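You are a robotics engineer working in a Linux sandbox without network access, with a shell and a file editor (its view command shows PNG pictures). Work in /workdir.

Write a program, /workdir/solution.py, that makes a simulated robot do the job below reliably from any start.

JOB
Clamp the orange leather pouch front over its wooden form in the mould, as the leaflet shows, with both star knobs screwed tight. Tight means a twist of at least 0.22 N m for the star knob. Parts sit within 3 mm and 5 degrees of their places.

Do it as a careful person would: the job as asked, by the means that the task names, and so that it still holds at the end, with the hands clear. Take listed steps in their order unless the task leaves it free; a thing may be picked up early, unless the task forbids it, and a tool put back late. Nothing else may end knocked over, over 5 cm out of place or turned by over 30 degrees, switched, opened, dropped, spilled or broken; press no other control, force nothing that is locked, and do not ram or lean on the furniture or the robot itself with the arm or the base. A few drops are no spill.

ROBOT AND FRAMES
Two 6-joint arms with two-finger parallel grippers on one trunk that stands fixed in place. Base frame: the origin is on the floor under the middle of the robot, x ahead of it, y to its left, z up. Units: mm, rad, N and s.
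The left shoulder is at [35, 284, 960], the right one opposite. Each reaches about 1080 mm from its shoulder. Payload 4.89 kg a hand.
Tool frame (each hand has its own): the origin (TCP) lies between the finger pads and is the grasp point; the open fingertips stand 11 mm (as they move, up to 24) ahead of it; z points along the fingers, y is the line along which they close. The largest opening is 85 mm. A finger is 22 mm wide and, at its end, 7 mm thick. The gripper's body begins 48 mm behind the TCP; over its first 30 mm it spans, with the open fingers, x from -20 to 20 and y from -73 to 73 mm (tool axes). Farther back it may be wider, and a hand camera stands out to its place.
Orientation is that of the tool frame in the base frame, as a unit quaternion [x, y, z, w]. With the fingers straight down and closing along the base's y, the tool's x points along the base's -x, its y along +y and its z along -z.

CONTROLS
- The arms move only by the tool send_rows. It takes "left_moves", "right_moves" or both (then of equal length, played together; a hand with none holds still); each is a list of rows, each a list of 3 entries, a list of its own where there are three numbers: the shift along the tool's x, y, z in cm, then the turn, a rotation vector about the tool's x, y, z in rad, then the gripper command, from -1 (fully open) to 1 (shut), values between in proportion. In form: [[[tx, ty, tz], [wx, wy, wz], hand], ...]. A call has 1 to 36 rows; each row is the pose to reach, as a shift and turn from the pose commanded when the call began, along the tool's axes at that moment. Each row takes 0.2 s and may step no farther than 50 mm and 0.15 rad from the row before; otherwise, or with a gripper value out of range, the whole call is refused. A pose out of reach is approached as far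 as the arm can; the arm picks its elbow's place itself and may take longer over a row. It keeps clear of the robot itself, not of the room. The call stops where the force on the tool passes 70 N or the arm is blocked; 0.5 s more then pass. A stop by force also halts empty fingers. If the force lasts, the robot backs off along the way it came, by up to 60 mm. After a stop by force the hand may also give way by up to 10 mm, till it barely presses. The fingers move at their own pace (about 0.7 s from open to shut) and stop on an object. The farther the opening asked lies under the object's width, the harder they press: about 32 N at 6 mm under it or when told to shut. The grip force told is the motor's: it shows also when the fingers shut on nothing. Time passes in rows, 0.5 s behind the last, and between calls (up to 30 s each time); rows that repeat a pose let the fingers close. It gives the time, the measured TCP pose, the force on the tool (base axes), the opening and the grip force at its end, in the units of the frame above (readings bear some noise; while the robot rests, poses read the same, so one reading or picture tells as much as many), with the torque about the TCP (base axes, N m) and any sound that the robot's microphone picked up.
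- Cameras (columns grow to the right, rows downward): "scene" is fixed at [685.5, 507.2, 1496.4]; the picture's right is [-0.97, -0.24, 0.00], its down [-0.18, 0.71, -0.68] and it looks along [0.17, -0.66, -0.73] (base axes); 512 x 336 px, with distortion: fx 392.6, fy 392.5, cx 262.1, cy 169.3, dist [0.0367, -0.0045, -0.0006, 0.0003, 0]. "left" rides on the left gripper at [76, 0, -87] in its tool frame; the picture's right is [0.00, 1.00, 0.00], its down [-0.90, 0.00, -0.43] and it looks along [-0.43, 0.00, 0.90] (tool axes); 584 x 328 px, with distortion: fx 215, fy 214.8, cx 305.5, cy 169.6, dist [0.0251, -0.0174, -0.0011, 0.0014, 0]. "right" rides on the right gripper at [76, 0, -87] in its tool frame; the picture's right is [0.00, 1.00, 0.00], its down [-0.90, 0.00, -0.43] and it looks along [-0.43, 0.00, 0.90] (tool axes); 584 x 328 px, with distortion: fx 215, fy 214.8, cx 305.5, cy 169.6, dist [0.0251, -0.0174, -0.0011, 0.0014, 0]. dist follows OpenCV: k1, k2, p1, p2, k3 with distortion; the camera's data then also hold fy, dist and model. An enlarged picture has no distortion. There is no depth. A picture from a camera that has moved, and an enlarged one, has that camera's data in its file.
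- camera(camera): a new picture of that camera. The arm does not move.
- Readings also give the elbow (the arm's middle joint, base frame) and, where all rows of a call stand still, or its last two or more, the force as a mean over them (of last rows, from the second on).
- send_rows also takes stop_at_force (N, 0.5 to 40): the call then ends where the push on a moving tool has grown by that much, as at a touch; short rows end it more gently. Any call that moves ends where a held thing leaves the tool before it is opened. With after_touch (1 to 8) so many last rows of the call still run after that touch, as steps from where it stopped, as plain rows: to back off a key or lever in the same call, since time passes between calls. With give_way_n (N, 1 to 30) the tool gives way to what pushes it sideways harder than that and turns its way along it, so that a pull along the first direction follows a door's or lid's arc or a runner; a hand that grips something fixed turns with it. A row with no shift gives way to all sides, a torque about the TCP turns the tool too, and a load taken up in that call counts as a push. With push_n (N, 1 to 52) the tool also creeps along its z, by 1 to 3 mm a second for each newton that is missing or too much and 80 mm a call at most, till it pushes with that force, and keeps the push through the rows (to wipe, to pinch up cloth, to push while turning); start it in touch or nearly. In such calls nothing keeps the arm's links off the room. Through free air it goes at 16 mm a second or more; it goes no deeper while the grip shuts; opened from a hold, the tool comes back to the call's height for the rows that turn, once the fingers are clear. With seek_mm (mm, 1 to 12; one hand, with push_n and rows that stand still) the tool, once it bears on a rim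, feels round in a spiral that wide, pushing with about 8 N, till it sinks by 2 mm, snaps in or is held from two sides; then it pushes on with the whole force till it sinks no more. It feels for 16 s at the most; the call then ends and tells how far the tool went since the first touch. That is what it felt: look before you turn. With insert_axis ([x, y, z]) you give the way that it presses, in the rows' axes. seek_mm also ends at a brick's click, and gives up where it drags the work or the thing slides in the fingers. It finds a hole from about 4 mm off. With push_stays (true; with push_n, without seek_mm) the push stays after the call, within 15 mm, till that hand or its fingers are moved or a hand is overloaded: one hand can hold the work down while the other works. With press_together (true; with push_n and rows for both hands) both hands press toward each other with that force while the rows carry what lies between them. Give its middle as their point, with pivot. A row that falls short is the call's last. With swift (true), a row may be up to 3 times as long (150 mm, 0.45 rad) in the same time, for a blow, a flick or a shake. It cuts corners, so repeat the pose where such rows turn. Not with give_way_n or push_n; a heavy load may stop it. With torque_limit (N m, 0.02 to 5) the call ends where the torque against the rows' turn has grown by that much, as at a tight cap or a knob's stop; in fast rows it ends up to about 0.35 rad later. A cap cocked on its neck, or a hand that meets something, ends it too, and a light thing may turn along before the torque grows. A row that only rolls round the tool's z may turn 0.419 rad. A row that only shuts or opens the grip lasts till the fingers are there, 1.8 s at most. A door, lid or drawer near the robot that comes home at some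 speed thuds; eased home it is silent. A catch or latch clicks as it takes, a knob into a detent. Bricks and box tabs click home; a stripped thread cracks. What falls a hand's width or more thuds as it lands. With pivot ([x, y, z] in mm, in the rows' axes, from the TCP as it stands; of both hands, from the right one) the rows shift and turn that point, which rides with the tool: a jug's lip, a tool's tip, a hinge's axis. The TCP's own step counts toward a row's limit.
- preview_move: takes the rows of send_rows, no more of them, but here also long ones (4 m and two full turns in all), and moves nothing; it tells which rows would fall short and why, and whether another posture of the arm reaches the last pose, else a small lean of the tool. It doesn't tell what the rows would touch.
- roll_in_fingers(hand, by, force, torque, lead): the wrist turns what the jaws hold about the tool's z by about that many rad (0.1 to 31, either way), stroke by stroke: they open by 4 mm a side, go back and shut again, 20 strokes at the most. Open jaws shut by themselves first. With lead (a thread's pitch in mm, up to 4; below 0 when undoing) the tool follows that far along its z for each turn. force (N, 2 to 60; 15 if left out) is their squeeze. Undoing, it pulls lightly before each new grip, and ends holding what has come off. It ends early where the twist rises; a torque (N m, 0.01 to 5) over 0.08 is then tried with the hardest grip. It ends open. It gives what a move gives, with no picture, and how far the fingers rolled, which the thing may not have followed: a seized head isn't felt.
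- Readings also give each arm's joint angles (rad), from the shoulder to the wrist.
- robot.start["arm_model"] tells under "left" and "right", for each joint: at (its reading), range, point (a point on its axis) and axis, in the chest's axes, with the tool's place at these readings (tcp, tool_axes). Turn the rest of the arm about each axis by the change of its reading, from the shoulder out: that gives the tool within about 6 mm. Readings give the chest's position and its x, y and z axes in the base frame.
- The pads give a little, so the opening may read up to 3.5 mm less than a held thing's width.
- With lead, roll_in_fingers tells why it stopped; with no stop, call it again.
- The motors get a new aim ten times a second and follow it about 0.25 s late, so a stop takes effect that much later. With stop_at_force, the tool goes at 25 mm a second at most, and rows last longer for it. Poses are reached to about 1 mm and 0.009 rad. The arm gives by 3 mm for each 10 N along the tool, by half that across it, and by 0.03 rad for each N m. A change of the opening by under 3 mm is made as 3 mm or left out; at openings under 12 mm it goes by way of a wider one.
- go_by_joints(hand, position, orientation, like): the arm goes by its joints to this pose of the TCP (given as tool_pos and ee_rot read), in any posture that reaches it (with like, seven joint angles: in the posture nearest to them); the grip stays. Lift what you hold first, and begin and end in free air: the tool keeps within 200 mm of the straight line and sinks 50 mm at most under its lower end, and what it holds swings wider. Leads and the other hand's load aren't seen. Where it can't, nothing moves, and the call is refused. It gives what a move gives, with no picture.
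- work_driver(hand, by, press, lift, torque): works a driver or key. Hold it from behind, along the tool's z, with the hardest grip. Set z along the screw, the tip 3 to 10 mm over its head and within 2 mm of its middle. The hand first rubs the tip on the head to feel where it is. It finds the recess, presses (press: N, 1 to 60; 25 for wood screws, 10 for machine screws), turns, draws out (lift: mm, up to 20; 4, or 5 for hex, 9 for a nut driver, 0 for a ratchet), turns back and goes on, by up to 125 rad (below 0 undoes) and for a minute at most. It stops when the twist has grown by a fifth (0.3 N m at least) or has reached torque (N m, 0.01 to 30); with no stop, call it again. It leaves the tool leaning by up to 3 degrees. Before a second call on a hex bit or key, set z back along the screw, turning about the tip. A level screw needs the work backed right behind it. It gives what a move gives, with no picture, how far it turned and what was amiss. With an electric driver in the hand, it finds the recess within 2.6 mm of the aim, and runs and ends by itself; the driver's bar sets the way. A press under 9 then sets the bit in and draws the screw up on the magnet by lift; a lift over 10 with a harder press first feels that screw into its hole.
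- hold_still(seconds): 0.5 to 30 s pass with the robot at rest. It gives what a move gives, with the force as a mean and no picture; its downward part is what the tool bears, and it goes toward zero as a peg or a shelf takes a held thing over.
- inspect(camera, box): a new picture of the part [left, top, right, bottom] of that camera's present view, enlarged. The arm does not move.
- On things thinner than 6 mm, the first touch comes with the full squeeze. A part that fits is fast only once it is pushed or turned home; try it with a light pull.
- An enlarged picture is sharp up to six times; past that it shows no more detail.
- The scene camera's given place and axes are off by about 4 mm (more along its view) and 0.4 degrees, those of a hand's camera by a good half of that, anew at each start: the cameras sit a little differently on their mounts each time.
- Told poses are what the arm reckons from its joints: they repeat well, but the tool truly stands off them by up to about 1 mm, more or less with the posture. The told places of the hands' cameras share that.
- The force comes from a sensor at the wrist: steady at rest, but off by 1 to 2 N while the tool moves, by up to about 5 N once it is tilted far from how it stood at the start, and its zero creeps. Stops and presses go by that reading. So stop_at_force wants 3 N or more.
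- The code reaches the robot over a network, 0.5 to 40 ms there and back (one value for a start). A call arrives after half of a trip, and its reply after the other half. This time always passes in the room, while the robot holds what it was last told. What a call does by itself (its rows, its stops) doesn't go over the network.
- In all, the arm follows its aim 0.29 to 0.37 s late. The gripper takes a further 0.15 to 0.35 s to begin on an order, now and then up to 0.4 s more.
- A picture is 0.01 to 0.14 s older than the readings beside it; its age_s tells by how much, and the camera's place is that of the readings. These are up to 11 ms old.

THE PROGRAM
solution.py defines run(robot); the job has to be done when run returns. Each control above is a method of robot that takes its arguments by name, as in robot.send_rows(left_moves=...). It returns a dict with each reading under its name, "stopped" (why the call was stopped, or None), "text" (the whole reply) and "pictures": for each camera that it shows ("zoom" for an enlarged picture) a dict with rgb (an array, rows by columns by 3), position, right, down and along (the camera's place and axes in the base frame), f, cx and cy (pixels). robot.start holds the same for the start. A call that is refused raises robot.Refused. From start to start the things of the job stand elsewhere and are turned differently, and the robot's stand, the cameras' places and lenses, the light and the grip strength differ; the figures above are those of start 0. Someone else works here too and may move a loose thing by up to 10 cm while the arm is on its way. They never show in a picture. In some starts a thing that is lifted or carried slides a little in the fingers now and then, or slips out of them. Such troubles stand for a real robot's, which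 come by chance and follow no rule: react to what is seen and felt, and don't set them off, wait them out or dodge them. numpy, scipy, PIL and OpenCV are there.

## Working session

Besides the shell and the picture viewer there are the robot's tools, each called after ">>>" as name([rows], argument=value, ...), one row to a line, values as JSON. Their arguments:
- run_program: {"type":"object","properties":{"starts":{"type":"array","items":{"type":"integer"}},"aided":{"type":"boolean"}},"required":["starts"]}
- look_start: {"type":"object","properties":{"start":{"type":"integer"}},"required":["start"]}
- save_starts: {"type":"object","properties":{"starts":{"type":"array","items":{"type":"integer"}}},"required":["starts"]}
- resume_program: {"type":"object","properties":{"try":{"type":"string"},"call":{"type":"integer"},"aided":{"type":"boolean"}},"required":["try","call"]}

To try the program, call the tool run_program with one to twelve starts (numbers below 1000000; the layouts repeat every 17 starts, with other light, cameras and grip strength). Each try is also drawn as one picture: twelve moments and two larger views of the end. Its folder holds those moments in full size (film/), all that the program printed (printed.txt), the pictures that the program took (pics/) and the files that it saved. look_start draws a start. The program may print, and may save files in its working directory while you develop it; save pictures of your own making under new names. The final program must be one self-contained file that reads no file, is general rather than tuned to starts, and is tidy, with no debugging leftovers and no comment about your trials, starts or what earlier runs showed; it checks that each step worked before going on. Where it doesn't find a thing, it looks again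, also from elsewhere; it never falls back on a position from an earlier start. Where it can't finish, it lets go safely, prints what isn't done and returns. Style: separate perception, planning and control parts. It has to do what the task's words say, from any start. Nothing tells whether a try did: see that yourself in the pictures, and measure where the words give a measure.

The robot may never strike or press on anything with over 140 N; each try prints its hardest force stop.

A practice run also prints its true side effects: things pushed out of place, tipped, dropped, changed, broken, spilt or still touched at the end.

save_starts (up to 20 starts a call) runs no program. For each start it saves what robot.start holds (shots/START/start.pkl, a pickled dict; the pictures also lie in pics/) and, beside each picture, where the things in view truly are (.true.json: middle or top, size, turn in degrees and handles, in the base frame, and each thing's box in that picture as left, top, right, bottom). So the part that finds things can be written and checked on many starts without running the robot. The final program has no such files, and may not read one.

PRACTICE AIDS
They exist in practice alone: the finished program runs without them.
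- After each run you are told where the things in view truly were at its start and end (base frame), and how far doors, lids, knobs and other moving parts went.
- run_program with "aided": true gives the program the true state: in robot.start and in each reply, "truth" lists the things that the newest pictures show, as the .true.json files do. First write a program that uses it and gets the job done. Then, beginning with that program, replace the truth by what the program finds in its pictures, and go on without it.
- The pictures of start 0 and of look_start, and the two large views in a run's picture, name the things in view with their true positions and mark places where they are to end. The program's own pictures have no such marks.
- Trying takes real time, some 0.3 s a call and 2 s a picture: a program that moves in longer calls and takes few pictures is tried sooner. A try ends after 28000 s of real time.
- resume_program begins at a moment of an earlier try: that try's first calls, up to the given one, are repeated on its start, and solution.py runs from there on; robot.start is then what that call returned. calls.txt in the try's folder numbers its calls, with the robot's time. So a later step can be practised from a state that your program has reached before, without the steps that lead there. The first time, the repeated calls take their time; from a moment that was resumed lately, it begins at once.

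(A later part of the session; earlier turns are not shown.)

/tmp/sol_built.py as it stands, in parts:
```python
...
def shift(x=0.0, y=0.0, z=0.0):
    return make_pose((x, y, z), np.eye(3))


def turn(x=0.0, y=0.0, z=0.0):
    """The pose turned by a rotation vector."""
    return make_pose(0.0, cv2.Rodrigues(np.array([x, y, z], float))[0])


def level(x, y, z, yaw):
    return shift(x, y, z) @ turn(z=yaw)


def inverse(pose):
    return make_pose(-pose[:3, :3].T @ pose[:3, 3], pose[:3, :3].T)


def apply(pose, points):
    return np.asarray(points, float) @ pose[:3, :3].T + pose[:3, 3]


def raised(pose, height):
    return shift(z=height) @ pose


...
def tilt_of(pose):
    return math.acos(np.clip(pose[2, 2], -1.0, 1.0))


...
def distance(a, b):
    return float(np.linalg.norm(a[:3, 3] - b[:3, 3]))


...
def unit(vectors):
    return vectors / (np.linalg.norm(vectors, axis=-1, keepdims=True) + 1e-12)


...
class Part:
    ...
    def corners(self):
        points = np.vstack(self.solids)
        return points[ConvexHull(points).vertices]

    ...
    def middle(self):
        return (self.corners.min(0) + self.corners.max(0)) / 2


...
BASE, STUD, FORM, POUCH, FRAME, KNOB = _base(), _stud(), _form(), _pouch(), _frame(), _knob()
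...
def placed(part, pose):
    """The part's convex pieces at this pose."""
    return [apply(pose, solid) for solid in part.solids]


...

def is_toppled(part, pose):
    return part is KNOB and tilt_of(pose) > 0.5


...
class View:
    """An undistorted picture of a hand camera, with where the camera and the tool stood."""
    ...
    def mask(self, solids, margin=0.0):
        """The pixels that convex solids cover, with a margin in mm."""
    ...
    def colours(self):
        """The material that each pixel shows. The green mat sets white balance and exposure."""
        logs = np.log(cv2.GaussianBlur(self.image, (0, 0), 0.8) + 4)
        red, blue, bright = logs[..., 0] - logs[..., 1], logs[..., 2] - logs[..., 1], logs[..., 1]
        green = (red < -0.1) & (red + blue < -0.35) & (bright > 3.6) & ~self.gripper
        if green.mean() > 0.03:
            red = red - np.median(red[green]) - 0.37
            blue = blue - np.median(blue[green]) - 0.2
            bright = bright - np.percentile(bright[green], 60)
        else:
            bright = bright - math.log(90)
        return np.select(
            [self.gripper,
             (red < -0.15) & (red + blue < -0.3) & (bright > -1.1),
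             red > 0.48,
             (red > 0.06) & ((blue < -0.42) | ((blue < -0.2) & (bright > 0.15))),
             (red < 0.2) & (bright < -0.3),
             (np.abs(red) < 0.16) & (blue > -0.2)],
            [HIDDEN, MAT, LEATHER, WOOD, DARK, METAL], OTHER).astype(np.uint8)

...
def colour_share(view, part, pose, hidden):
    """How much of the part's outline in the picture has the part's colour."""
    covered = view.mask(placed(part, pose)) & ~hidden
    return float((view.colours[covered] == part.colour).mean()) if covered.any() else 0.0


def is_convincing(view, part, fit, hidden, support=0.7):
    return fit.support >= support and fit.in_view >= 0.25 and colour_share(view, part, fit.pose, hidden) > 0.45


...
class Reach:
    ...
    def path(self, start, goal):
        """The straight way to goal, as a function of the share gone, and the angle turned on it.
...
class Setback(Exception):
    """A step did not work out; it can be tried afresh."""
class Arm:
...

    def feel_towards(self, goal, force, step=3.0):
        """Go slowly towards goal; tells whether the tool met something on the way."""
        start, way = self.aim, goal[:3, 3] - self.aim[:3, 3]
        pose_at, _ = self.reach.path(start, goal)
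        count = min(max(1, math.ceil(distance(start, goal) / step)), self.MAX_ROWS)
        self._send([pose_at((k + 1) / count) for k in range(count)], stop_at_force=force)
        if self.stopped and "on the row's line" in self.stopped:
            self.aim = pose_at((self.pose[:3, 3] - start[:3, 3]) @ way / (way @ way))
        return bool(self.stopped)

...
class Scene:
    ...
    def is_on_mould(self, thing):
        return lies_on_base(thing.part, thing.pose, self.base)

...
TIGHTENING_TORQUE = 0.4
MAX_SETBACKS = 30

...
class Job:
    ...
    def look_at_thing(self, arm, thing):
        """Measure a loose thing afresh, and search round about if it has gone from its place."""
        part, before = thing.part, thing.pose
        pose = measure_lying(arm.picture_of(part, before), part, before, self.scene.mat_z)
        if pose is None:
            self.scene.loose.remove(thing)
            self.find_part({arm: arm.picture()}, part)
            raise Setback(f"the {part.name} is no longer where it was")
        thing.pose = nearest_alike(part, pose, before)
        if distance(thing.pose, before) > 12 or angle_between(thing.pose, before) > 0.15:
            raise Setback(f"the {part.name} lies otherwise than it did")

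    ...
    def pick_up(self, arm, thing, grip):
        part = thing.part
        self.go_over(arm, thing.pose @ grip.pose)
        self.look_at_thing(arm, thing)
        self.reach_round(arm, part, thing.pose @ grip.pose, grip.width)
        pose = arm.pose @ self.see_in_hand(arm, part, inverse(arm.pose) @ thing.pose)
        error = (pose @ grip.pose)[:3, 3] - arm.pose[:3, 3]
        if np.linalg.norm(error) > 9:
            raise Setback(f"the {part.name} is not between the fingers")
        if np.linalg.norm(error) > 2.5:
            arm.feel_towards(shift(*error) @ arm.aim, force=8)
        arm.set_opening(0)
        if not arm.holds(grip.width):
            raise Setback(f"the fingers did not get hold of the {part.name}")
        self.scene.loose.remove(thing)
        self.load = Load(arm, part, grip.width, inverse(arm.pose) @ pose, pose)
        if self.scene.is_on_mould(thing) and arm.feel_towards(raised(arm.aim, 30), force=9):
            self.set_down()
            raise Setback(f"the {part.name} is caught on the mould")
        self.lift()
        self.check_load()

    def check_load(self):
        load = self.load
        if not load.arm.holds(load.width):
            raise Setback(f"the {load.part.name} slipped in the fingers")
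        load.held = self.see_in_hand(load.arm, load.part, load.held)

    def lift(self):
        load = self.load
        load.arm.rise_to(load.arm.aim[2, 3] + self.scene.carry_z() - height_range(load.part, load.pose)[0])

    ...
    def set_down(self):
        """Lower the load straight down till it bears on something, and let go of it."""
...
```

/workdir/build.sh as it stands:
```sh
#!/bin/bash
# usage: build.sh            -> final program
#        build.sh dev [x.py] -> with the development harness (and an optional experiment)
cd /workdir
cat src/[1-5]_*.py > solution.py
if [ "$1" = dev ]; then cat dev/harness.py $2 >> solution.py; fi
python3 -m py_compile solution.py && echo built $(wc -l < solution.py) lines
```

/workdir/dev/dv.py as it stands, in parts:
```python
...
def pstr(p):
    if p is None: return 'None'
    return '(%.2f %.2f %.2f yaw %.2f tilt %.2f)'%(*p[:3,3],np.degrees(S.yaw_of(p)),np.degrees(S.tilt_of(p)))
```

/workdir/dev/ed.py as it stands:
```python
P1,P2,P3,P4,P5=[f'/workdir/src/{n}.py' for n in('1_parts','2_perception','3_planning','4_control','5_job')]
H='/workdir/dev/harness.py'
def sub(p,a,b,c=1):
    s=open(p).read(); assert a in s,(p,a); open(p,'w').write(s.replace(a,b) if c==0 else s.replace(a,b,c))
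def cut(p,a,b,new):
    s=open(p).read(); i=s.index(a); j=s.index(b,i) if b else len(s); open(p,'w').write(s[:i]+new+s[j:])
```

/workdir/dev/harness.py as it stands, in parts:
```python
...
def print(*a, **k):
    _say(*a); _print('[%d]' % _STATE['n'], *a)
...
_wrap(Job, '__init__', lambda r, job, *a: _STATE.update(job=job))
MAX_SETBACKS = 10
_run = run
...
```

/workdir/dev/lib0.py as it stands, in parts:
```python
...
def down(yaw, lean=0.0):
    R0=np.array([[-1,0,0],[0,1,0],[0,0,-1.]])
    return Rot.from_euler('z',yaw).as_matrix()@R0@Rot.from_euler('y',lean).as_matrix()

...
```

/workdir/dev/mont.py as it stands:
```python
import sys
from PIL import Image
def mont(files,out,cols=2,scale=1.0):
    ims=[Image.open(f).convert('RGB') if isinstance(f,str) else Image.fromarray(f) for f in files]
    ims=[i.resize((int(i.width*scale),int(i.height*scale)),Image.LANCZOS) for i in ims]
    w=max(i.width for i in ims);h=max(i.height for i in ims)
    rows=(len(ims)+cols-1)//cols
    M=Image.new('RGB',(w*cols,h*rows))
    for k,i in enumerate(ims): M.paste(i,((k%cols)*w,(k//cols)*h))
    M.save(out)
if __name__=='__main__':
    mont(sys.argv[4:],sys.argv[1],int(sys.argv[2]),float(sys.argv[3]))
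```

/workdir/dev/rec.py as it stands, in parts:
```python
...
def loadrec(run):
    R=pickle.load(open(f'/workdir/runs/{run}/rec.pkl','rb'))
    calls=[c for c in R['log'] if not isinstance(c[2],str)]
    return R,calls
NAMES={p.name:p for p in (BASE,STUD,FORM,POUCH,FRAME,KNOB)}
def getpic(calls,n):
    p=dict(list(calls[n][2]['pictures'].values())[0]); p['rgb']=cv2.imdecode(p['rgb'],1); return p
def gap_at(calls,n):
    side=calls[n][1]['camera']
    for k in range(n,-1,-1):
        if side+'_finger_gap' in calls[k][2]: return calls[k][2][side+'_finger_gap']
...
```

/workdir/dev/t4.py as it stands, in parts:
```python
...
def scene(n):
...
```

View /tmp/o.png

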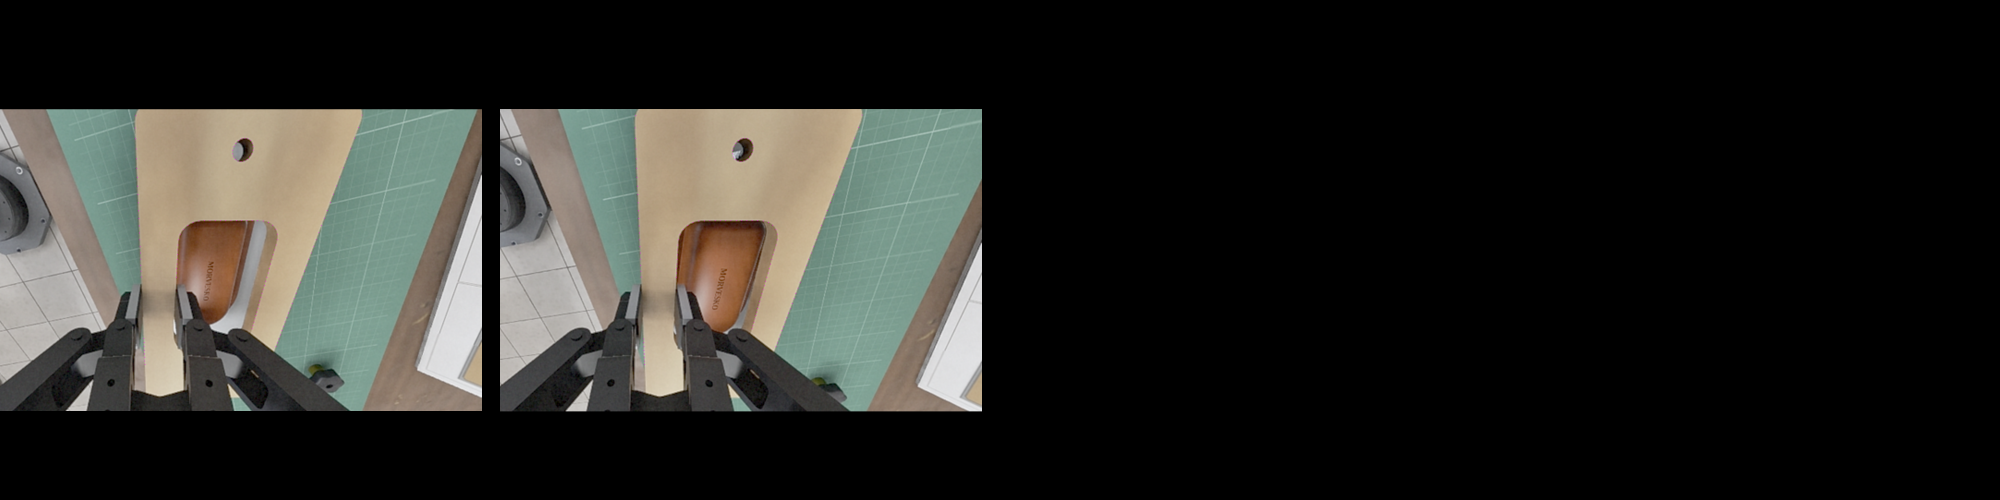

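```bash
cd /workdir/dev; cat > t9.py <<'EOF'
from rec import *
import os,collections
from multiprocessing import Pool
def one(run):
    out=[]
    try: R,calls=loadrec(run)
    except Exception as e: return out
    for tag,k,cam,tool,things in R['views']:
        name,pose=things[1]
        if pose is None or name=='stud': continue
        part=NAMES[name]
        v=View(getpic(calls,k),cam,tool,gap_at(calls,k))
        if tag=='mould': continue
        cov=v.mask(placed(part,pose))&~v.gripper
        if not cov.any(): continue
        h=np.bincount(v.colours[cov],minlength=7)/cov.sum()
        logs=np.log(cv2.GaussianBlur(v.image,(0,0),0.8)+4)
        red,blue,bright=logs[...,0]-logs[...,1],logs[...,2]-logs[...,1],logs[...,1]
        green=(red<-0.1)&(red+blue<-0.35)&(bright>3.6)&~v.gripper
        if green.mean()>0.03:
            red=red-np.median(red[green])-0.37; blue=blue-np.median(blue[green])-0.2; bright=bright-np.percentile(bright[green],60)
        else: bright=bright-np.log(90)
        out.append((name,tag,run,k,h,green.mean(),[np.percentile(a[cov],(15,50,85)) for a in(red,blue,bright)]))
    return out
runs=[r for r in sorted(os.listdir('/workdir/runs')) if r[:3]>='013']
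with Pool(os.cpu_count()) as p: res=sum(p.map(one,runs),[])
pickle.dump(res,open('/tmp/col.pkl','wb'))
for name,part in NAMES.items():
    rs=[r for r in res if r[0]==name]
    if not rs: continue
    sh=np.array([r[4][part.colour] for r in rs])
    print(name,len(rs),np.percentile(sh,(0,1,5,25,50)).round(2))
    seen=set()
    for i in np.argsort(sh):
        r=rs[i]; key=r[2].split('_')[1]
        if key in seen: continue
        seen.add(key); print('   ',r[1],r[2],r[3],r[4].round(2),'green %.2f'%r[5],[a.round(2).tolist() for a in r[6]])
        if len(seen)>=6: break
EOF
nproc; time python3 t9.py
```

```text
2
form 684 [0.64 0.74 0.82 0.93 0.95]
    held 019_start9 104 [0.   0.33 0.   0.01 0.64 0.02 0.  ] green 0.30 [[0.26, 0.3, 0.35], [-0.51, -0.43, -0.34], [-0.16, 0.07, 0.23]]
    held 018_start25 24 [0.   0.3  0.   0.   0.68 0.01 0.  ] green 0.34 [[0.31, 0.35, 0.4], [-0.52, -0.44, -0.35], [-0.13, 0.04, 0.21]]
    held 016_start2 81 [0.   0.29 0.   0.01 0.68 0.01 0.  ] green 0.31 [[0.23, 0.26, 0.31], [-0.49, -0.41, -0.31], [-0.07, 0.13, 0.27]]
    held 018_start30 47 [0.   0.24 0.   0.01 0.73 0.02 0.  ] green 0.28 [[0.25, 0.29, 0.34], [-0.48, -0.44, -0.38], [-0.15, 0.01, 0.19]]
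    held 017_start8 25 [0.   0.23 0.   0.   0.75 0.02 0.  ] green 0.35 [[0.29, 0.34, 0.38], [-0.53, -0.45, -0.36], [-0.14, 0.03, 0.22]]
    held 016_start1 53 [0.   0.2  0.   0.   0.77 0.02 0.  ] green 0.33 [[0.31, 0.35, 0.4], [-0.53, -0.46, -0.39], [-0.13, 0.1, 0.23]]
pouch front 710 [0.45 0.59 0.87 0.94 0.96]
    lying 017_start25 326 [0.   0.02 0.   0.   0.53 0.45 0.  ] green 0.08 [[0.22, 0.28, 0.75], [-0.77, -0.48, -0.44], [-0.04, 0.33, 0.71]]
    lying 017_start11 189 [0.   0.03 0.   0.   0.43 0.54 0.  ] green 0.44 [[0.26, 0.59, 0.73], [-0.64, -0.45, -0.4], [-0.46, -0.08, 0.38]]
    lying 017_start30 278 [0.   0.01 0.   0.   0.39 0.59 0.  ] green 0.14 [[0.14, 0.58, 0.7], [-0.69, -0.52, -0.32], [-0.23, 0.07, 0.6]]
    lying 017_start16 373 [0.   0.03 0.   0.   0.17 0.8  0.  ] green 0.52 [[0.38, 0.69, 0.79], [-0.8, -0.6, -0.35], [-0.59, -0.23, 0.13]]
    held 017_start24 45 [0.   0.12 0.01 0.   0.03 0.83 0.01] green 0.37 [[0.45, 0.69, 0.82], [-0.88, -0.56, -0.28], [-0.93, -0.64, -0.18]]
    held 016_start7 70 [0.   0.12 0.   0.   0.03 0.85 0.  ] green 0.53 [[0.48, 0.75, 0.91], [-0.93, -0.6, -0.27], [-0.95, -0.58, -0.04]]
clamp frame 1003 [0.45 0.77 0.86 0.92 0.95]
    held 019_start2 117 [0.   0.54 0.   0.01 0.45 0.   0.  ] green 0.24 [[0.2, 0.24, 0.26], [-0.41, -0.39, -0.36], [0.0, 0.11, 0.22]]
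    held 017_start24 211 [0.   0.46 0.   0.   0.54 0.   0.  ] green 0.13 [[0.2, 0.23, 0.26], [-0.4, -0.38, -0.36], [-0.01, 0.16, 0.29]]
    held 019_start9 255 [0.   0.4  0.   0.   0.59 0.   0.  ] green 0.18 [[0.24, 0.28, 0.3], [-0.42, -0.4, -0.37], [0.04, 0.12, 0.26]]
    held 019_start1 132 [0.   0.27 0.   0.   0.66 0.06 0.  ] green 0.11 [[0.23, 0.26, 0.3], [-0.4, -0.35, -0.33], [-0.07, 0.25, 0.41]]
    held 017_start30 75 [0.   0.23 0.   0.01 0.75 0.   0.  ] green 0.21 [[0.17, 0.21, 0.23], [-0.41, -0.38, -0.36], [0.11, 0.19, 0.27]]
    held 016_start7 224 [0.   0.19 0.01 0.   0.8  0.   0.  ] green 0.23 [[0.22, 0.26, 0.28], [-0.4, -0.38, -0.36], [0.11, 0.26, 0.36]]
star knob 1380 [0.46 0.57 0.66 0.88 0.9 ]
    held 015_start28 62 [0.   0.04 0.01 0.25 0.23 0.01 0.46] green 0.12 [[0.01, 0.06, 0.31], [-1.03, -0.06, -0.01], [-1.95, -0.5, 0.09]]
    held 016_start5 220 [0.   0.06 0.09 0.09 0.29 0.02 0.46] green 0.05 [[-0.05, 0.1, 0.28], [-0.83, -0.13, 0.05], [-1.23, -0.42, 0.72]]
    held 015_start30 69 [0.   0.04 0.05 0.01 0.33 0.02 0.55] green 0.17 [[-0.25, 0.12, 0.24], [-1.38, -0.21, -0.04], [-1.79, -1.01, -0.05]]
    held 015_start25 209 [0.   0.1  0.   0.17 0.17 0.01 0.55] green 0.12 [[0.02, 0.08, 0.26], [-0.42, -0.12, 0.05], [-1.76, -0.99, 0.14]]
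    held 015_start6 51 [0.   0.04 0.12 0.07 0.22 0.   0.55] green 0.41 [[-0.1, 0.07, 0.33], [-1.1, -0.08, 0.04], [-2.27, -0.87, -0.03]]
    held 015_start10 144 [0.   0.07 0.06 0.02 0.24 0.06 0.56] green 0.53 [[-0.19, 0.1, 0.3], [-1.31, -0.17, -0.03], [-1.95, -1.33, -0.16]]
real	0m37.240s
user	1m8.854s
sys	0m1.941s
```

```bash
cd /workdir && cat > /tmp/e1.py <<'EOF'
import sys; sys.path.insert(0,'/workdir/dev')
from ed import *
sub(P2,"(red > 0.06) & ((blue < -0.42) | ((blue < -0.2) & (bright > 0.15))),","(red > 0.06) & (blue < np.interp(bright, (-0.3, 0.15), (-0.42, -0.2))),")
sub(P2,'''    return fit.support >= support and fit.in_view >= 0.25 and colour_share(view, part, fit.pose, hidden) > 0.45
''','''    """Whether edges and colour bear a fit out; better edges than asked for make up for some colour."""
    spare = fit.support - support
    return spare >= 0 and fit.in_view >= 0.25 and colour_share(view, part, fit.pose, hidden) > 0.45 - 0.7 * spare
''')
sub(P4,'''        pose_at, _ = self.reach.path(start, goal)
        count = min(max(1, math.ceil(distance(start, goal) / step)), self.MAX_ROWS)
''','''        pose_at, angle = self.reach.path(start, goal)
        count = min(max(1, math.ceil(distance(start, goal) / 3), math.ceil(angle / 0.015)), self.MAX_ROWS)
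''')
sub(P4,"def feel_towards(self, goal, force, step=3.0):","def feel_towards(self, goal, force):")
sub(P4,"@ way / (way @ way))","@ way / (way @ way + 1e-9))")
sub(P5,'''        if self.scene.is_on_mould(thing) and arm.feel_towards(raised(arm.aim, 30), force=9):
            self.set_down()
            raise Setback(f"the {part.name} is caught on the mould")
        self.lift()
        self.check_load()
''','''        if self.scene.is_on_mould(thing):
            self.ease_off_mould()
        self.lift()
        self.check_load()

    def ease_off_mould(self):
        """Raise the load gently, its lower end first, so that it does not bind on a stud."""
        load, arm = self.load, self.load.arm
        righted = righting(load.part, load.pose, 0.1) @ arm.aim
        if arm.feel_towards(righted, force=9) or arm.feel_towards(raised(righted, 30), force=9):
            self.set_down()
            raise Setback(f"the {load.part.name} is caught on the mould")
''')
sub(P1,'''def is_toppled(''','''def righting(part, pose, angle):
    """The motion that lessens the part's tilt by up to angle, its low end going straight up and no point down."""
    low = part.corners[apply(pose, part.corners)[:, 2].argmin()]
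    pivot = shift(*apply(pose, (*low[:2], part.middle[2])))
    motion = pivot @ turn(*unit(np.cross(pose[:3, 2], (0, 0, 1))) * min(tilt_of(pose), angle)) @ inverse(pivot)
    return raised(motion, (apply(pose, part.corners) - apply(motion @ pose, part.corners))[:, 2].max())


def is_toppled(''')
sub(P5,'''        if distance(thing.pose, before) > 12 or''','''        if distance(thing.pose, before) > (4 if self.scene.is_on_mould(thing) else 12) or''')
sub(P5,"MAX_SETBACKS = 30","MAX_SETBACKS = 40")
EOF
python3 /tmp/e1.py; grep -n "step=" src/*; cd dev; python3 t9.py | cut -c1-150; python3 - <<'EOF'
from dv import *
p=level(700,0,786,0.3)@turn(y=-0.152)
m=righting(FRAME,p,0.1)
for x in (88,-88): print(apply(p,(x,0,6)).round(2),apply(m@p,(x,0,6)).round(2))
print(pstr(m@p)); print(righting(FORM,level(700,0,786,0.3),0.1))
EOF
```

```text
form 684 [0.88 0.92 0.94 0.95 0.96]
    held 017_start16 22 [0.   0.01 0.   0.   0.88 0.1  0.01] green 0.56 [[0.33, 0.38, 0.45], [-0.63, -0.53, -0.43], [-0.45, -0.04, 0.28]]
    held 019_start9 104 [0.   0.07 0.   0.01 0.9  0.02 0.  ] green 0.30 [[0.26, 0.3, 0.35], [-0.51, -0.43, -0.34], [-0.16, 0.07, 0.23]]
    held 013_start28 23 [0.   0.02 0.   0.   0.92 0.05 0.01] green 0.37 [[0.34, 0.37, 0.42], [-0.57, -0.47, -0.39], [-0.09, 0.18, 0.33]]
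    held 016_start1 56 [0.   0.05 0.   0.01 0.92 0.02 0.  ] green 0.25 [[0.31, 0.34, 0.38], [-0.54, -0.47, -0.39], [-0.16, 0.04, 0.24]]
    held 016_start2 81 [0.   0.05 0.   0.01 0.92 0.01 0.  ] green 0.31 [[0.23, 0.26, 0.31], [-0.49, -0.41, -0.31], [-0.07, 0.13, 0.27]]
    held 017_start6 21 [0.   0.02 0.   0.   0.92 0.05 0.01] green 0.40 [[0.37, 0.4, 0.44], [-0.56, -0.48, -0.44], [-0.33, 0.11, 0.28]]
pouch front 710 [0.45 0.59 0.87 0.94 0.96]
    lying 017_start25 326 [0.   0.02 0.   0.   0.53 0.45 0.  ] green 0.08 [[0.22, 0.28, 0.75], [-0.77, -0.48, -0.44], [-0.04, 0.33, 0.71]]
    lying 017_start11 189 [0.   0.02 0.   0.   0.44 0.54 0.  ] green 0.44 [[0.26, 0.59, 0.73], [-0.64, -0.45, -0.4], [-0.46, -0.08, 0.38]]
    lying 017_start30 278 [0.   0.01 0.   0.   0.4  0.59 0.  ] green 0.14 [[0.14, 0.58, 0.7], [-0.69, -0.52, -0.32], [-0.23, 0.07, 0.6]]
    lying 017_start16 373 [0.   0.02 0.   0.   0.18 0.8  0.  ] green 0.52 [[0.38, 0.69, 0.79], [-0.8, -0.6, -0.35], [-0.59, -0.23, 0.13]]
    held 017_start24 45 [0.   0.1  0.01 0.   0.05 0.83 0.01] green 0.37 [[0.45, 0.69, 0.82], [-0.88, -0.56, -0.28], [-0.93, -0.64, -0.18]]
    held 016_start7 70 [0.   0.11 0.   0.   0.03 0.85 0.  ] green 0.53 [[0.48, 0.75, 0.91], [-0.93, -0.6, -0.27], [-0.95, -0.58, -0.04]]
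clamp frame 1003 [0.89 0.91 0.93 0.96 0.98]
    lying 018_start13 100 [0.   0.02 0.   0.04 0.89 0.04 0.  ] green 0.35 [[0.21, 0.27, 0.3], [-0.42, -0.38, -0.34], [0.25, 0.38, 0.52]]
    lying 018_start11 110 [0.   0.02 0.   0.04 0.9  0.04 0.  ] green 0.52 [[0.22, 0.27, 0.31], [-0.43, -0.4, -0.36], [0.12, 0.33, 0.44]]
    held 019_start14 168 [0.   0.02 0.   0.01 0.9  0.06 0.  ] green 0.21 [[0.24, 0.28, 0.31], [-0.42, -0.4, -0.35], [0.05, 0.31, 0.42]]
    lying 018_start30 118 [0.   0.02 0.   0.04 0.9  0.03 0.  ] green 0.36 [[0.12, 0.17, 0.21], [-0.4, -0.35, -0.29], [0.25, 0.36, 0.46]]
    lying 019_start1 128 [0.   0.03 0.   0.01 0.9  0.05 0.  ] green 0.25 [[0.22, 0.26, 0.29], [-0.39, -0.36, -0.34], [0.21, 0.4, 0.5]]
    held 019_start4 135 [0.   0.02 0.   0.01 0.91 0.06 0.  ] green 0.19 [[0.24, 0.28, 0.31], [-0.42, -0.4, -0.37], [0.12, 0.3, 0.44]]
star knob 1380 [0.46 0.57 0.66 0.88 0.9 ]
    held 015_start28 62 [0.   0.04 0.01 0.25 0.23 0.01 0.46] green 0.12 [[0.01, 0.06, 0.31], [-1.03, -0.06, -0.01], [-1.95, -0.5, 0.09]]
    held 016_start5 220 [0.   0.05 0.09 0.09 0.29 0.02 0.46] green 0.05 [[-0.05, 0.1, 0.28], [-0.83, -0.13, 0.05], [-1.23, -0.42, 0.72]]
    held 015_start30 69 [0.   0.04 0.05 0.01 0.33 0.02 0.55] green 0.17 [[-0.25, 0.12, 0.24], [-1.38, -0.21, -0.04], [-1.79, -1.01, -0.05]]
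    held 015_start25 209 [0.   0.08 0.   0.17 0.19 0.01 0.55] green 0.12 [[0.02, 0.08, 0.26], [-0.42, -0.12, 0.05], [-1.76, -0.99, 0.14]]
    held 015_start6 51 [0.   0.04 0.12 0.07 0.22 0.   0.55] green 0.41 [[-0.1, 0.07, 0.33], [-1.1, -0.08, 0.04], [-2.27, -0.87, -0.03]]
    held 015_start10 144 [0.   0.07 0.06 0.02 0.24 0.06 0.56] green 0.53 [[-0.19, 0.1, 0.3], [-1.31, -0.17, -0.03], [-1.95, -1.33, -0.16]]
[782.23  25.44 805.26] [784.11  26.02 807.01]
[616.03 -25.97 778.61] [616.2  -25.92 797.86]
(700.45 0.14 796.44 yaw 17.19 tilt 2.98)
[[1. 0. 0. 0.]
 [0. 1. 0. 0.]
 [0. 0. 1. 0.]
 [0. 0. 0. 1.]]
```

```bash
cd /workdir && sed -i 's/^MAX_SETBACKS = 10/MAX_SETBACKS = 16/' dev/harness.py && ./build.sh dev
```

```text
built 1829 lines
```

>>> run_program(starts=[34,35,36,37,38,39,40,41,42,43,44,45])

```text
start 34: the program ran to its end; ended at 604 s after 161 calls; force stops 0; side effects: none; picture: runs/020_start34/film.png
truly, at the start (base frame, mm): mould base middle [838.0, -60.0, 775.0], turned -38.0 degrees; pouch form middle [796.0, 145.0, 764.0], turned -90.0 degrees; moulded pouch front middle [901.0, 146.0, 766.0], turned -90.0 degrees; clamp frame middle [803.0, -325.0, 768.0], turned -90.0 degrees; star knob middle [908.0, -284.0, 764.0], turned -90.0 degrees; star knob middle [928.0, -373.0, 764.0], turned -151.0 degrees
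truly, at the end (base frame, mm): mould base middle [836.0, -59.0, 775.0], turned -38.0 degrees; pouch form middle [837.0, -59.0, 782.0], turned -38.0 degrees; moulded pouch front middle [838.0, -59.0, 784.0], turned -37.0 degrees; clamp frame middle [837.0, -59.0, 779.0], turned -38.0 degrees; star knob middle [767.0, -5.0, 797.0], turned -160.0 degrees; star knob middle [906.0, -113.0, 797.0], turned -116.0 degrees
[161] Done: the pouch front is clamped over its form and both star knobs are tight.

start 35: the program ran to its end; ended at 579 s after 173 calls; force stops 0; side effects: none; picture: runs/020_start35/film.png
truly, at the start (base frame, mm): mould base middle [828.0, -192.0, 775.0], turned -96.0 degrees; pouch form middle [691.0, 92.0, 764.0], turned -90.0 degrees; moulded pouch front middle [796.0, 92.0, 766.0], turned -90.0 degrees; clamp frame middle [696.0, -378.0, 768.0], turned -90.0 degrees; star knob middle [801.0, -338.0, 764.0], turned -90.0 degrees; star knob middle [805.0, -403.0, 764.0], turned -122.0 degrees; pouch mould board middle [731.0, -128.0, 751.0], turned -90.0 degrees
truly, at the end (base frame, mm): mould base middle [828.0, -192.0, 775.0], turned -97.0 degrees; pouch form middle [827.0, -192.0, 782.0], turned -96.0 degrees; moulded pouch front middle [826.0, -193.0, 784.0], turned -97.0 degrees; clamp frame middle [827.0, -192.0, 779.0], turned -97.0 degrees; star knob middle [838.0, -105.0, 797.0], turned -131.0 degrees; star knob middle [818.0, -279.0, 797.0], turned -126.0 degrees
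[41] Setback: the fingers met something on the way down to the pouch front.
[50] Setback: the pouch front is no longer where it was.
[173] Done: the pouch front is clamped over its form and both star knobs are tight.

start 36: the program ran to its end; ended at 649 s after 161 calls; force stops 0; side effects: none; picture: runs/020_start36/film.png
truly, at the start (base frame, mm): mould base middle [766.0, -134.0, 775.0], turned -104.0 degrees; pouch form middle [791.0, 92.0, 764.0], turned -90.0 degrees; moulded pouch front middle [896.0, 92.0, 766.0], turned -90.0 degrees; clamp frame middle [796.0, -378.0, 768.0], turned -90.0 degrees; star knob middle [901.0, -338.0, 764.0], turned -90.0 degrees; star knob middle [901.0, -418.0, 764.0], turned -90.0 degrees
truly, at the end (base frame, mm): mould base middle [765.0, -134.0, 775.0], turned -104.0 degrees; pouch form middle [765.0, -134.0, 782.0], turned -104.0 degrees; moulded pouch front middle [764.0, -134.0, 784.0], turned -105.0 degrees; clamp frame middle [765.0, -134.0, 779.0], turned -105.0 degrees; star knob middle [787.0, -49.0, 797.0], turned -146.0 degrees; star knob middle [744.0, -219.0, 797.0], turned -74.0 degrees
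[161] Done: the pouch front is clamped over its form and both star knobs are tight.

start 37: the program ran to its end; ended at 599 s after 173 calls; force stops 0; side effects: none; picture: runs/020_start37/film.png
truly, at the start (base frame, mm): mould base middle [762.0, -39.0, 775.0], turned 0.0 degrees; pouch form middle [746.0, 140.0, 764.0], turned -90.0 degrees; moulded pouch front middle [851.0, 140.0, 766.0], turned -90.0 degrees; clamp frame middle [750.0, -330.0, 768.0], turned -90.0 degrees; star knob middle [855.0, -290.0, 764.0], turned -90.0 degrees; star knob middle [861.0, -346.0, 764.0], turned -160.0 degrees; pouch mould board middle [785.0, -80.0, 751.0], turned -90.0 degrees
truly, at the end (base frame, mm): mould base middle [762.0, -39.0, 775.0], turned 0.0 degrees; pouch form middle [763.0, -40.0, 782.0], turned 0.0 degrees; moulded pouch front middle [764.0, -41.0, 784.0], turned 0.0 degrees; clamp frame middle [763.0, -40.0, 779.0], turned 0.0 degrees; star knob middle [850.0, -40.0, 797.0], turned -47.0 degrees; star knob middle [674.0, -39.0, 797.0], turned 149.0 degrees
[42] Setback: the pouch front is not to be seen in the fingers.
[50] Setback: the pouch front is no longer where it was.
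[173] Done: the pouch front is clamped over its form and both star knobs are tight.

start 38: the program ran to its end; ended at 629 s after 184 calls; force stops 0; side effects: none; picture: runs/020_start38/film.png
truly, at the start (base frame, mm): mould base middle [670.0, -24.0, 775.0], turned 127.0 degrees; pouch form middle [693.0, 187.0, 764.0], turned -22.0 degrees; moulded pouch front middle [806.0, 179.0, 766.0], turned -90.0 degrees; clamp frame middle [703.0, -290.0, 768.0], turned -90.0 degrees; star knob middle [809.0, -251.0, 764.0], turned -90.0 degrees; star knob middle [808.0, -331.0, 764.0], turned -90.0 degrees; pouch mould board middle [740.0, -40.0, 751.0], turned -90.0 degrees
truly, at the end (base frame, mm): mould base middle [669.0, -24.0, 775.0], turned 127.0 degrees; pouch form middle [669.0, -24.0, 782.0], turned 127.0 degrees; moulded pouch front middle [669.0, -24.0, 784.0], turned 127.0 degrees; clamp frame middle [669.0, -25.0, 779.0], turned 127.0 degrees; star knob middle [722.0, -95.0, 797.0], turned -146.0 degrees; star knob middle [616.0, 46.0, 797.0], turned -51.0 degrees
[23] Setback: the part slipped out of the fingers.
[184] Done: the pouch front is clamped over its form and both star knobs are tight.

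start 39: the program ran to its end; ended at 600 s after 161 calls; force stops 0; side effects: none; picture: runs/020_start39/film.png
truly, at the start (base frame, mm): mould base middle [768.0, 4.0, 775.0], turned 162.0 degrees; pouch form middle [795.0, 225.0, 764.0], turned -91.0 degrees; moulded pouch front middle [929.0, 224.0, 766.0], turned -105.0 degrees; clamp frame middle [793.0, -245.0, 768.0], turned -91.0 degrees; star knob middle [899.0, -206.0, 764.0], turned -91.0 degrees; star knob middle [914.0, -274.0, 764.0], turned 36.0 degrees
truly, at the end (base frame, mm): mould base middle [768.0, 4.0, 775.0], turned 162.0 degrees; pouch form middle [768.0, 4.0, 782.0], turned 162.0 degrees; moulded pouch front middle [768.0, 4.0, 784.0], turned 162.0 degrees; clamp frame middle [768.0, 3.0, 779.0], turned 162.0 degrees; star knob middle [685.0, 31.0, 797.0], turned -70.0 degrees; star knob middle [852.0, -23.0, 797.0], turned -25.0 degrees
[161] Done: the pouch front is clamped over its form and both star knobs are tight.

start 40: the program ran to its end; ended at 689 s after 229 calls; force stops 0; side effects: none; picture: runs/020_start40/film.png
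truly, at the start (base frame, mm): mould base middle [625.0, -6.0, 775.0], turned 103.0 degrees; pouch form middle [641.0, 192.0, 764.0], turned -90.0 degrees; moulded pouch front middle [746.0, 192.0, 766.0], turned -90.0 degrees; clamp frame middle [646.0, -278.0, 768.0], turned -90.0 degrees; star knob middle [751.0, -238.0, 764.0], turned -90.0 degrees; star knob middle [751.0, -318.0, 764.0], turned -90.0 degrees; pouch mould board middle [681.0, -28.0, 751.0], turned -90.0 degrees
truly, at the end (base frame, mm): mould base middle [625.0, -6.0, 775.0], turned 103.0 degrees; pouch form middle [624.0, -6.0, 782.0], turned 102.0 degrees; moulded pouch front middle [625.0, -6.0, 784.0], turned 102.0 degrees; clamp frame middle [624.0, -7.0, 779.0], turned 103.0 degrees; star knob middle [644.0, -92.0, 797.0], turned -139.0 degrees; star knob middle [605.0, 79.0, 797.0], turned -44.0 degrees
[72] Setback: the part slipped out of the fingers.
[114] Setback: the part slipped out of the fingers.
[229] Done: the pouch front is clamped over its form and both star knobs are tight.

start 41: the program ran to its end; ended at 601 s after 176 calls; force stops 0; side effects: none; picture: runs/020_start41/film.png
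truly, at the start (base frame, mm): mould base middle [859.0, -158.0, 775.0], turned -91.0 degrees; pouch form middle [801.0, 63.0, 764.0], turned -91.0 degrees; moulded pouch front middle [906.0, 62.0, 766.0], turned -91.0 degrees; clamp frame middle [801.0, -407.0, 768.0], turned -91.0 degrees; star knob middle [903.0, -378.0, 764.0], turned 59.0 degrees; star knob middle [908.0, -467.0, 764.0], turned 38.0 degrees
truly, at the end (base frame, mm): mould base middle [858.0, -158.0, 775.0], turned -91.0 degrees; pouch form middle [858.0, -158.0, 782.0], turned -91.0 degrees; moulded pouch front middle [857.0, -158.0, 784.0], turned -91.0 degrees; clamp frame middle [858.0, -158.0, 779.0], turned -91.0 degrees; star knob middle [859.0, -70.0, 797.0], turned 30.0 degrees; star knob middle [858.0, -246.0, 797.0], turned 60.0 degrees
[176] Done: the pouch front is clamped over its form and both star knobs are tight.

start 42: the program ran to its end; ended at 595 s after 164 calls; force stops 0; side effects: none; picture: runs/020_start42/film.png
truly, at the start (base frame, mm): mould base middle [744.0, -57.0, 775.0], turned 87.0 degrees; pouch form middle [769.0, 176.0, 764.0], turned 76.0 degrees; moulded pouch front middle [854.0, 168.0, 766.0], turned -91.0 degrees; clamp frame middle [746.0, -301.0, 768.0], turned -91.0 degrees; star knob middle [866.0, -273.0, 764.0], turned -101.0 degrees; star knob middle [850.0, -342.0, 764.0], turned -91.0 degrees; pouch mould board middle [785.0, -51.0, 751.0], turned -91.0 degrees
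truly, at the end (base frame, mm): mould base middle [743.0, -57.0, 775.0], turned 87.0 degrees; pouch form middle [744.0, -57.0, 782.0], turned 88.0 degrees; moulded pouch front middle [744.0, -57.0, 784.0], turned 88.0 degrees; clamp frame middle [743.0, -57.0, 779.0], turned 87.0 degrees; star knob middle [739.0, -145.0, 797.0], turned -170.0 degrees; star knob middle [748.0, 31.0, 797.0], turned -63.0 degrees
[164] Done: the pouch front is clamped over its form and both star knobs are tight.

start 43: the program ran to its end; ended at 543 s after 155 calls; force stops 0; side effects: none; picture: runs/020_start43/film.png
truly, at the start (base frame, mm): mould base middle [744.0, -130.0, 775.0], turned -109.0 degrees; pouch form middle [641.0, 92.0, 764.0], turned -90.0 degrees; moulded pouch front middle [746.0, 92.0, 766.0], turned -90.0 degrees; clamp frame middle [646.0, -378.0, 768.0], turned -90.0 degrees; star knob middle [751.0, -338.0, 764.0], turned -90.0 degrees; star knob middle [745.0, -411.0, 764.0], turned -166.0 degrees; pouch mould board middle [681.0, -128.0, 751.0], turned -90.0 degrees
truly, at the end (base frame, mm): mould base middle [743.0, -130.0, 775.0], turned -109.0 degrees; pouch form middle [743.0, -130.0, 782.0], turned -109.0 degrees; moulded pouch front middle [742.0, -130.0, 784.0], turned -109.0 degrees; clamp frame middle [743.0, -130.0, 779.0], turned -109.0 degrees; star knob middle [714.0, -213.0, 797.0], turned -78.0 degrees; star knob middle [772.0, -47.0, 797.0], turned 164.0 degrees
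[155] Done: the pouch front is clamped over its form and both star knobs are tight.

start 44: the program ran to its end; ended at 609 s after 173 calls; force stops 0; side effects: none; picture: runs/020_start44/film.png
truly, at the start (base frame, mm): mould base middle [641.0, -74.0, 775.0], turned -63.0 degrees; pouch form middle [647.0, 134.0, 764.0], turned -89.0 degrees; moulded pouch front middle [752.0, 135.0, 766.0], turned -89.0 degrees; clamp frame middle [657.0, -336.0, 768.0], turned -89.0 degrees; star knob middle [761.0, -295.0, 764.0], turned -89.0 degrees; star knob middle [772.0, -352.0, 764.0], turned -13.0 degrees; pouch mould board middle [689.0, -85.0, 751.0], turned -89.0 degrees
truly, at the end (base frame, mm): mould base middle [640.0, -74.0, 775.0], turned -63.0 degrees; pouch form middle [641.0, -74.0, 782.0], turned -63.0 degrees; moulded pouch front middle [642.0, -74.0, 784.0], turned -63.0 degrees; clamp frame middle [641.0, -74.0, 779.0], turned -63.0 degrees; star knob middle [601.0, 5.0, 797.0], turned -138.0 degrees; star knob middle [680.0, -153.0, 797.0], turned 4.0 degrees
[86] Setback: the star knob is not to be seen in the fingers.
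[94] Setback: the star knob is no longer where it was.
[173] Done: the pouch front is clamped over its form and both star knobs are tight.

start 45: the program ran to its end; ended at 1056 s after 243 calls; force stops 0; side effects: none; picture: runs/020_start45/film.png
truly, at the start (base frame, mm): mould base middle [782.0, -73.0, 775.0], turned -24.0 degrees; pouch form middle [749.0, 135.0, 764.0], turned -90.0 degrees; moulded pouch front middle [854.0, 135.0, 766.0], turned -90.0 degrees; clamp frame middle [755.0, -335.0, 768.0], turned -90.0 degrees; star knob middle [860.0, -295.0, 764.0], turned -90.0 degrees; star knob middle [860.0, -375.0, 764.0], turned -90.0 degrees; pouch mould board middle [789.0, -85.0, 751.0], turned -90.0 degrees
truly, at the end (base frame, mm): mould base middle [781.0, -72.0, 775.0], turned -26.0 degrees; pouch form middle [781.0, -72.0, 782.0], turned -25.0 degrees; moulded pouch front middle [780.0, -72.0, 784.0], turned -26.0 degrees; clamp frame middle [781.0, -71.0, 779.0], turned -26.0 degrees; star knob middle [860.0, -110.0, 797.0], turned -86.0 degrees; star knob middle [701.0, -34.0, 797.0], turned -110.0 degrees
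[46] Setback: the part slipped out of the fingers.
[67] Setback: the fingers met something on the way down to the pouch front.
[75] Setback: the pouch front is no longer where it was.
[85] Setback: the part slipped out of the fingers.
[229] Setback: the star knob does not get tight.
[243] Done: the pouch front is clamped over its form and both star knobs are tight.
```

```bash
cd /workdir; grep -E "roll_in|  knob|Setback" runs/020_start45/log.txt | tail -42 | cut -c1-330; echo; grep -E "roll_in|  knob" runs/020_start34/log.txt | cut -c1-330
```

```text
[ 46   61.9] Setback: the part slipped out of the fingers.
[ 67   91.0] Setback: the fingers met something on the way down to the pouch front.
[ 75  100.5] Setback: the pouch front is no longer where it was.
[ 85  117.9] Setback: the part slipped out of the fingers.
[162  233.9]   knob (862.4 -109.0 793.2 yaw 35.5 tilt 0.1) in tool [ 1.1 -0.1 36.3]
[163  304.1]    ~ roll_in_fingers right [862.4, -108.9, 826.3] F [-0.1, -1.2, 0.3] T [0.15, -0.02, -0.01] gap 55.2 ['fingers rolled: 18.675', 'strokes: 7']
[164  304.1]   knob (862.3 -108.3 789.5 yaw 46.9 tilt 0.1) in tool [-0.  -0.1 36.5]
[165  372.1]    ~ roll_in_fingers right [862.3, -109.4, 823.5] F [-1.1, -0.7, -0.5] T [0.12, -0.15, 0.01] gap 55.2 ['fingers rolled: 15.359', 'strokes: 6']
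[166  372.1]   knob (862.1 -108.5 786.7 yaw 66.7 tilt 0.1) in tool [ 0.4 -0.1 36.9]
[188  405.7]   knob (701.7 -36.7 793.3 yaw 6.0 tilt 0.2) in tool [-0.3 -0.1 35.6]
[189  475.1]    ~ roll_in_fingers right [701.8, -36.6, 826.2] F [-1.3, -0.5, 0.3] T [0.06, -0.2, -0.01] gap 55.2 ['fingers rolled: 18.151', 'strokes: 7']
[190  475.1]   knob (701.4 -35.8 789.8 yaw -13.9 tilt 0.1) in tool [ 0.1  0.1 36.5]
[191  542.3]    ~ roll_in_fingers right [701.6, -36.6, 824.5] F [-1.5, -0.6, -0.6] T [0.09, -0.2, -0.01] gap 55.2 ['fingers rolled: 15.708', 'strokes: 6']
[192  542.3]   knob (701.7 -35.9 786.7 yaw -13.5 tilt 0.1) in tool [ 0.5 -0.1 38. ]
[193  581.8]    ~ roll_in_fingers right [701.5, -36.4, 824.5] F [-0.7, -0.3, -0.1] T [0.05, -0.1, -0.01] gap 55.7 ['fingers rolled: 5.271', 'strokes: 4', 'stopped: the twist at the wrist rose to the torque asked for']
[194  581.8]   knob (701.5 -36.5 785.6 yaw 12.1 tilt 0.1) in tool [-0.1 -0.1 39.1]
[204  595.5]   knob (861.8 -108.9 786.6 yaw 66.8 tilt 0.1) in tool [-0.5  0.3 36.2]
[205  639.0]    ~ roll_in_fingers right [862.0, -109.4, 821.9] F [-1.5, -0.7, 0.0] T [0.1, -0.21, 0.0] gap 54.5 ['fingers rolled: 4.189', 'strokes: 6', 'stopped: the twist at the wrist rose to the torque asked for']
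[206  639.0]   knob (861.9 -108.7 785.9 yaw 95.4 tilt 0.0) in tool [ 0.5 -0.1 36.2]
[215  651.4]   knob (701.5 -36.2 785.8 yaw 72.4 tilt 0.0) in tool [ 0.8  0.7 35.9]
[217  714.5]    ~ roll_in_fingers right [702.7, -35.5, 822.2] F [-1.6, -0.8, 0.4] T [0.12, -0.23, -0.01] gap 55.2 ['fingers rolled: 13.09', 'strokes: 5']
[218  714.5]   knob (701.9 -35.1 785.9 yaw 71.6 tilt 0.2) in tool [-0.2 -0.5 36. ]
[219  784.9]    ~ roll_in_fingers right [701.5, -35.1, 822.0] F [-1.7, 0.2, -0.5] T [0.0, -0.23, 0.0] gap 54.1 ['fingers rolled: 10.402', 'strokes: 6']
[220  784.9]   knob (701.4 -35.1 785.7 yaw 70.9 tilt 0.1) in tool [-0.1 -0.  36.7]
[221  856.5]    ~ roll_in_fingers right [701.0, -35.0, 821.9] F [-1.3, -0.5, -0.6] T [0.09, -0.18, -0.01] gap 54.1 ['fingers rolled: 14.853', 'strokes: 7']
[222  856.5]   knob (701.6 -33.2 786.1 yaw 70.4 tilt 0.1) in tool [ 1.2  0.2 36.1]
[224  920.8]    ~ roll_in_fingers right [701.4, -34.1, 822.3] F [-1.5, -0.3, -0.4] T [0.05, -0.21, -0.01] gap 55.2 ['fingers rolled: 4.835', 'strokes: 6']
[225  920.8]   knob (701.4 -33.8 785.5 yaw 70.0 tilt 0.2) in tool [-0.   0.1 37. ]
[226  997.1]    ~ roll_in_fingers right [701.2, -33.3, 822.0] F [-1.6, -0.8, 0.4] T [0.14, -0.24, 0.0] gap 54.1 ['fingers rolled: 6.248', 'strokes: 9']
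[227  997.1]   knob (701.0 -33.7 785.7 yaw 69.8 tilt 0.1) in tool [-0.3 -0.1 36.5]
[228 1025.1]    ~ roll_in_fingers right [701.5, -33.3, 822.1] F [-2.0, -0.7, -0.1] T [0.09, -0.3, 0.0] gap 54.5 ['fingers rolled: 1.571', 'strokes: 4', 'stopped: the twist at the wrist rose to the torque asked for']
[229 1025.1]   knob (701.4 -33.8 785.9 yaw 69.7 tilt 0.0) in tool [ 0.2  0.1 36.4]
[229 1025.1] Setback: the star knob does not get tight.
[238 1036.5]   knob (701.5 -33.7 785.9 yaw 69.6 tilt 0.1) in tool [-0.1 -0.4 36.1]
[239 1049.5]    ~ roll_in_fingers right [701.1, -33.6, 822.0] F [-1.4, 0.2, 0.2] T [-0.01, -0.21, -0.02] gap 54.5 ['fingers rolled: 0.0', 'strokes: 2', 'stopped: the twist at the wrist rose to the torque asked for']
[240 1049.5]   knob (701.4 -33.6 785.8 yaw 69.7 tilt 0.1) in tool [-0.  -0.  36.3]

[101  161.3]   knob (906.8 -112.7 792.9 yaw -8.2 tilt 0.1) in tool [ 1.  -0.  37.3]
[102  230.0]    ~ roll_in_fingers right [906.3, -112.9, 826.8] F [0.0, 0.1, -0.1] T [-0.01, 0.03, 0.0] gap 55.1 ['fingers rolled: 17.977', 'strokes: 7']
[103  230.0]   knob (906.0 -113.3 789.7 yaw -17.9 tilt 0.1) in tool [-0.2 -0.1 37.1]
[104  283.4]    ~ roll_in_fingers right [906.5, -112.6, 824.8] F [0.3, 0.0, 0.3] T [-0.01, 0.06, 0.0] gap 55.1 ['fingers rolled: 10.664', 'strokes: 5']
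[105  283.4]   knob (907.1 -113.1 787.5 yaw -30.2 tilt 0.1) in tool [-0.   0.2 37.4]
[127  314.4]   knob (767.8 -4.6 792.6 yaw 51.8 tilt 0.1) in tool [ 0.3  0.  36.5]
[128  382.6]    ~ roll_in_fingers right [767.2, -5.0, 826.9] F [-0.1, 0.5, -0.2] T [-0.07, 0.0, 0.01] gap 55.1 ['fingers rolled: 17.802', 'strokes: 7']
[129  382.6]   knob (767.1 -5.6 789.6 yaw 53.1 tilt 0.1) in tool [ 0.2  0.1 37.5]
[130  449.1]    ~ roll_in_fingers right [767.0, -4.7, 824.8] F [-0.1, 0.3, 0.0] T [-0.02, 0.0, 0.02] gap 55.1 ['fingers rolled: 15.708', 'strokes: 6']
[131  449.1]   knob (767.1 -5.4 786.3 yaw 53.8 tilt 0.2) in tool [ 0.1 -0.2 38.4]
[133  489.0]    ~ roll_in_fingers right [767.5, -5.2, 822.2] F [-0.2, 0.1, 0.1] T [-0.01, -0.01, 0.01] gap 55.1 ['fingers rolled: 5.288', 'strokes: 4', 'stopped: the twist at the wrist rose to the torque asked for']
[134  489.0]   knob (767.8 -5.1 785.2 yaw 79.3 tilt 0.0) in tool [ 0.3 -0.2 36.8]
[143  500.9]   knob (906.6 -113.2 787.2 yaw -30.2 tilt 0.1) in tool [ 0.8  0.5 36.1]
[144  542.8]    ~ roll_in_fingers right [906.0, -113.2, 822.6] F [-0.5, 0.3, -0.3] T [-0.02, -0.06, 0.03] gap 55.1 ['fingers rolled: 5.096', 'strokes: 4', 'stopped: it turns too hard, or the strokes slip, at about 0.27 N m']
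[145  542.8]   knob (906.3 -113.3 786.1 yaw -42.7 tilt 0.1) in tool [-0.1 -0.  36.5]
[146  570.5]    ~ roll_in_fingers right [906.2, -113.1, 821.7] F [-0.4, 0.1, -0.2] T [-0.03, -0.06, 0.03] gap 53.9 ['fingers rolled: 1.937', 'strokes: 4', 'stopped: the twist at the wrist rose to the torque asked for']
[147  570.5]   knob (906.1 -112.8 785.6 yaw -56.0 tilt 0.1) in tool [-0.3 -0.1 36.1]
[156  582.8]   knob (767.7 -4.2 785.3 yaw 80.4 tilt 0.1) in tool [-0.2  0.2 35.9]
[157  596.9]    ~ roll_in_fingers right [767.3, -4.6, 821.2] F [-0.3, 0.1, -0.2] T [0.0, -0.04, 0.01] gap 55.1 ['fingers rolled: 0.0', 'strokes: 2', 'stopped: the twist at the wrist rose to the torque asked for']
[158  596.9]   knob (767.9 -4.4 785.2 yaw 80.4 tilt 0.1) in tool [-0.1  0.  36. ]
```

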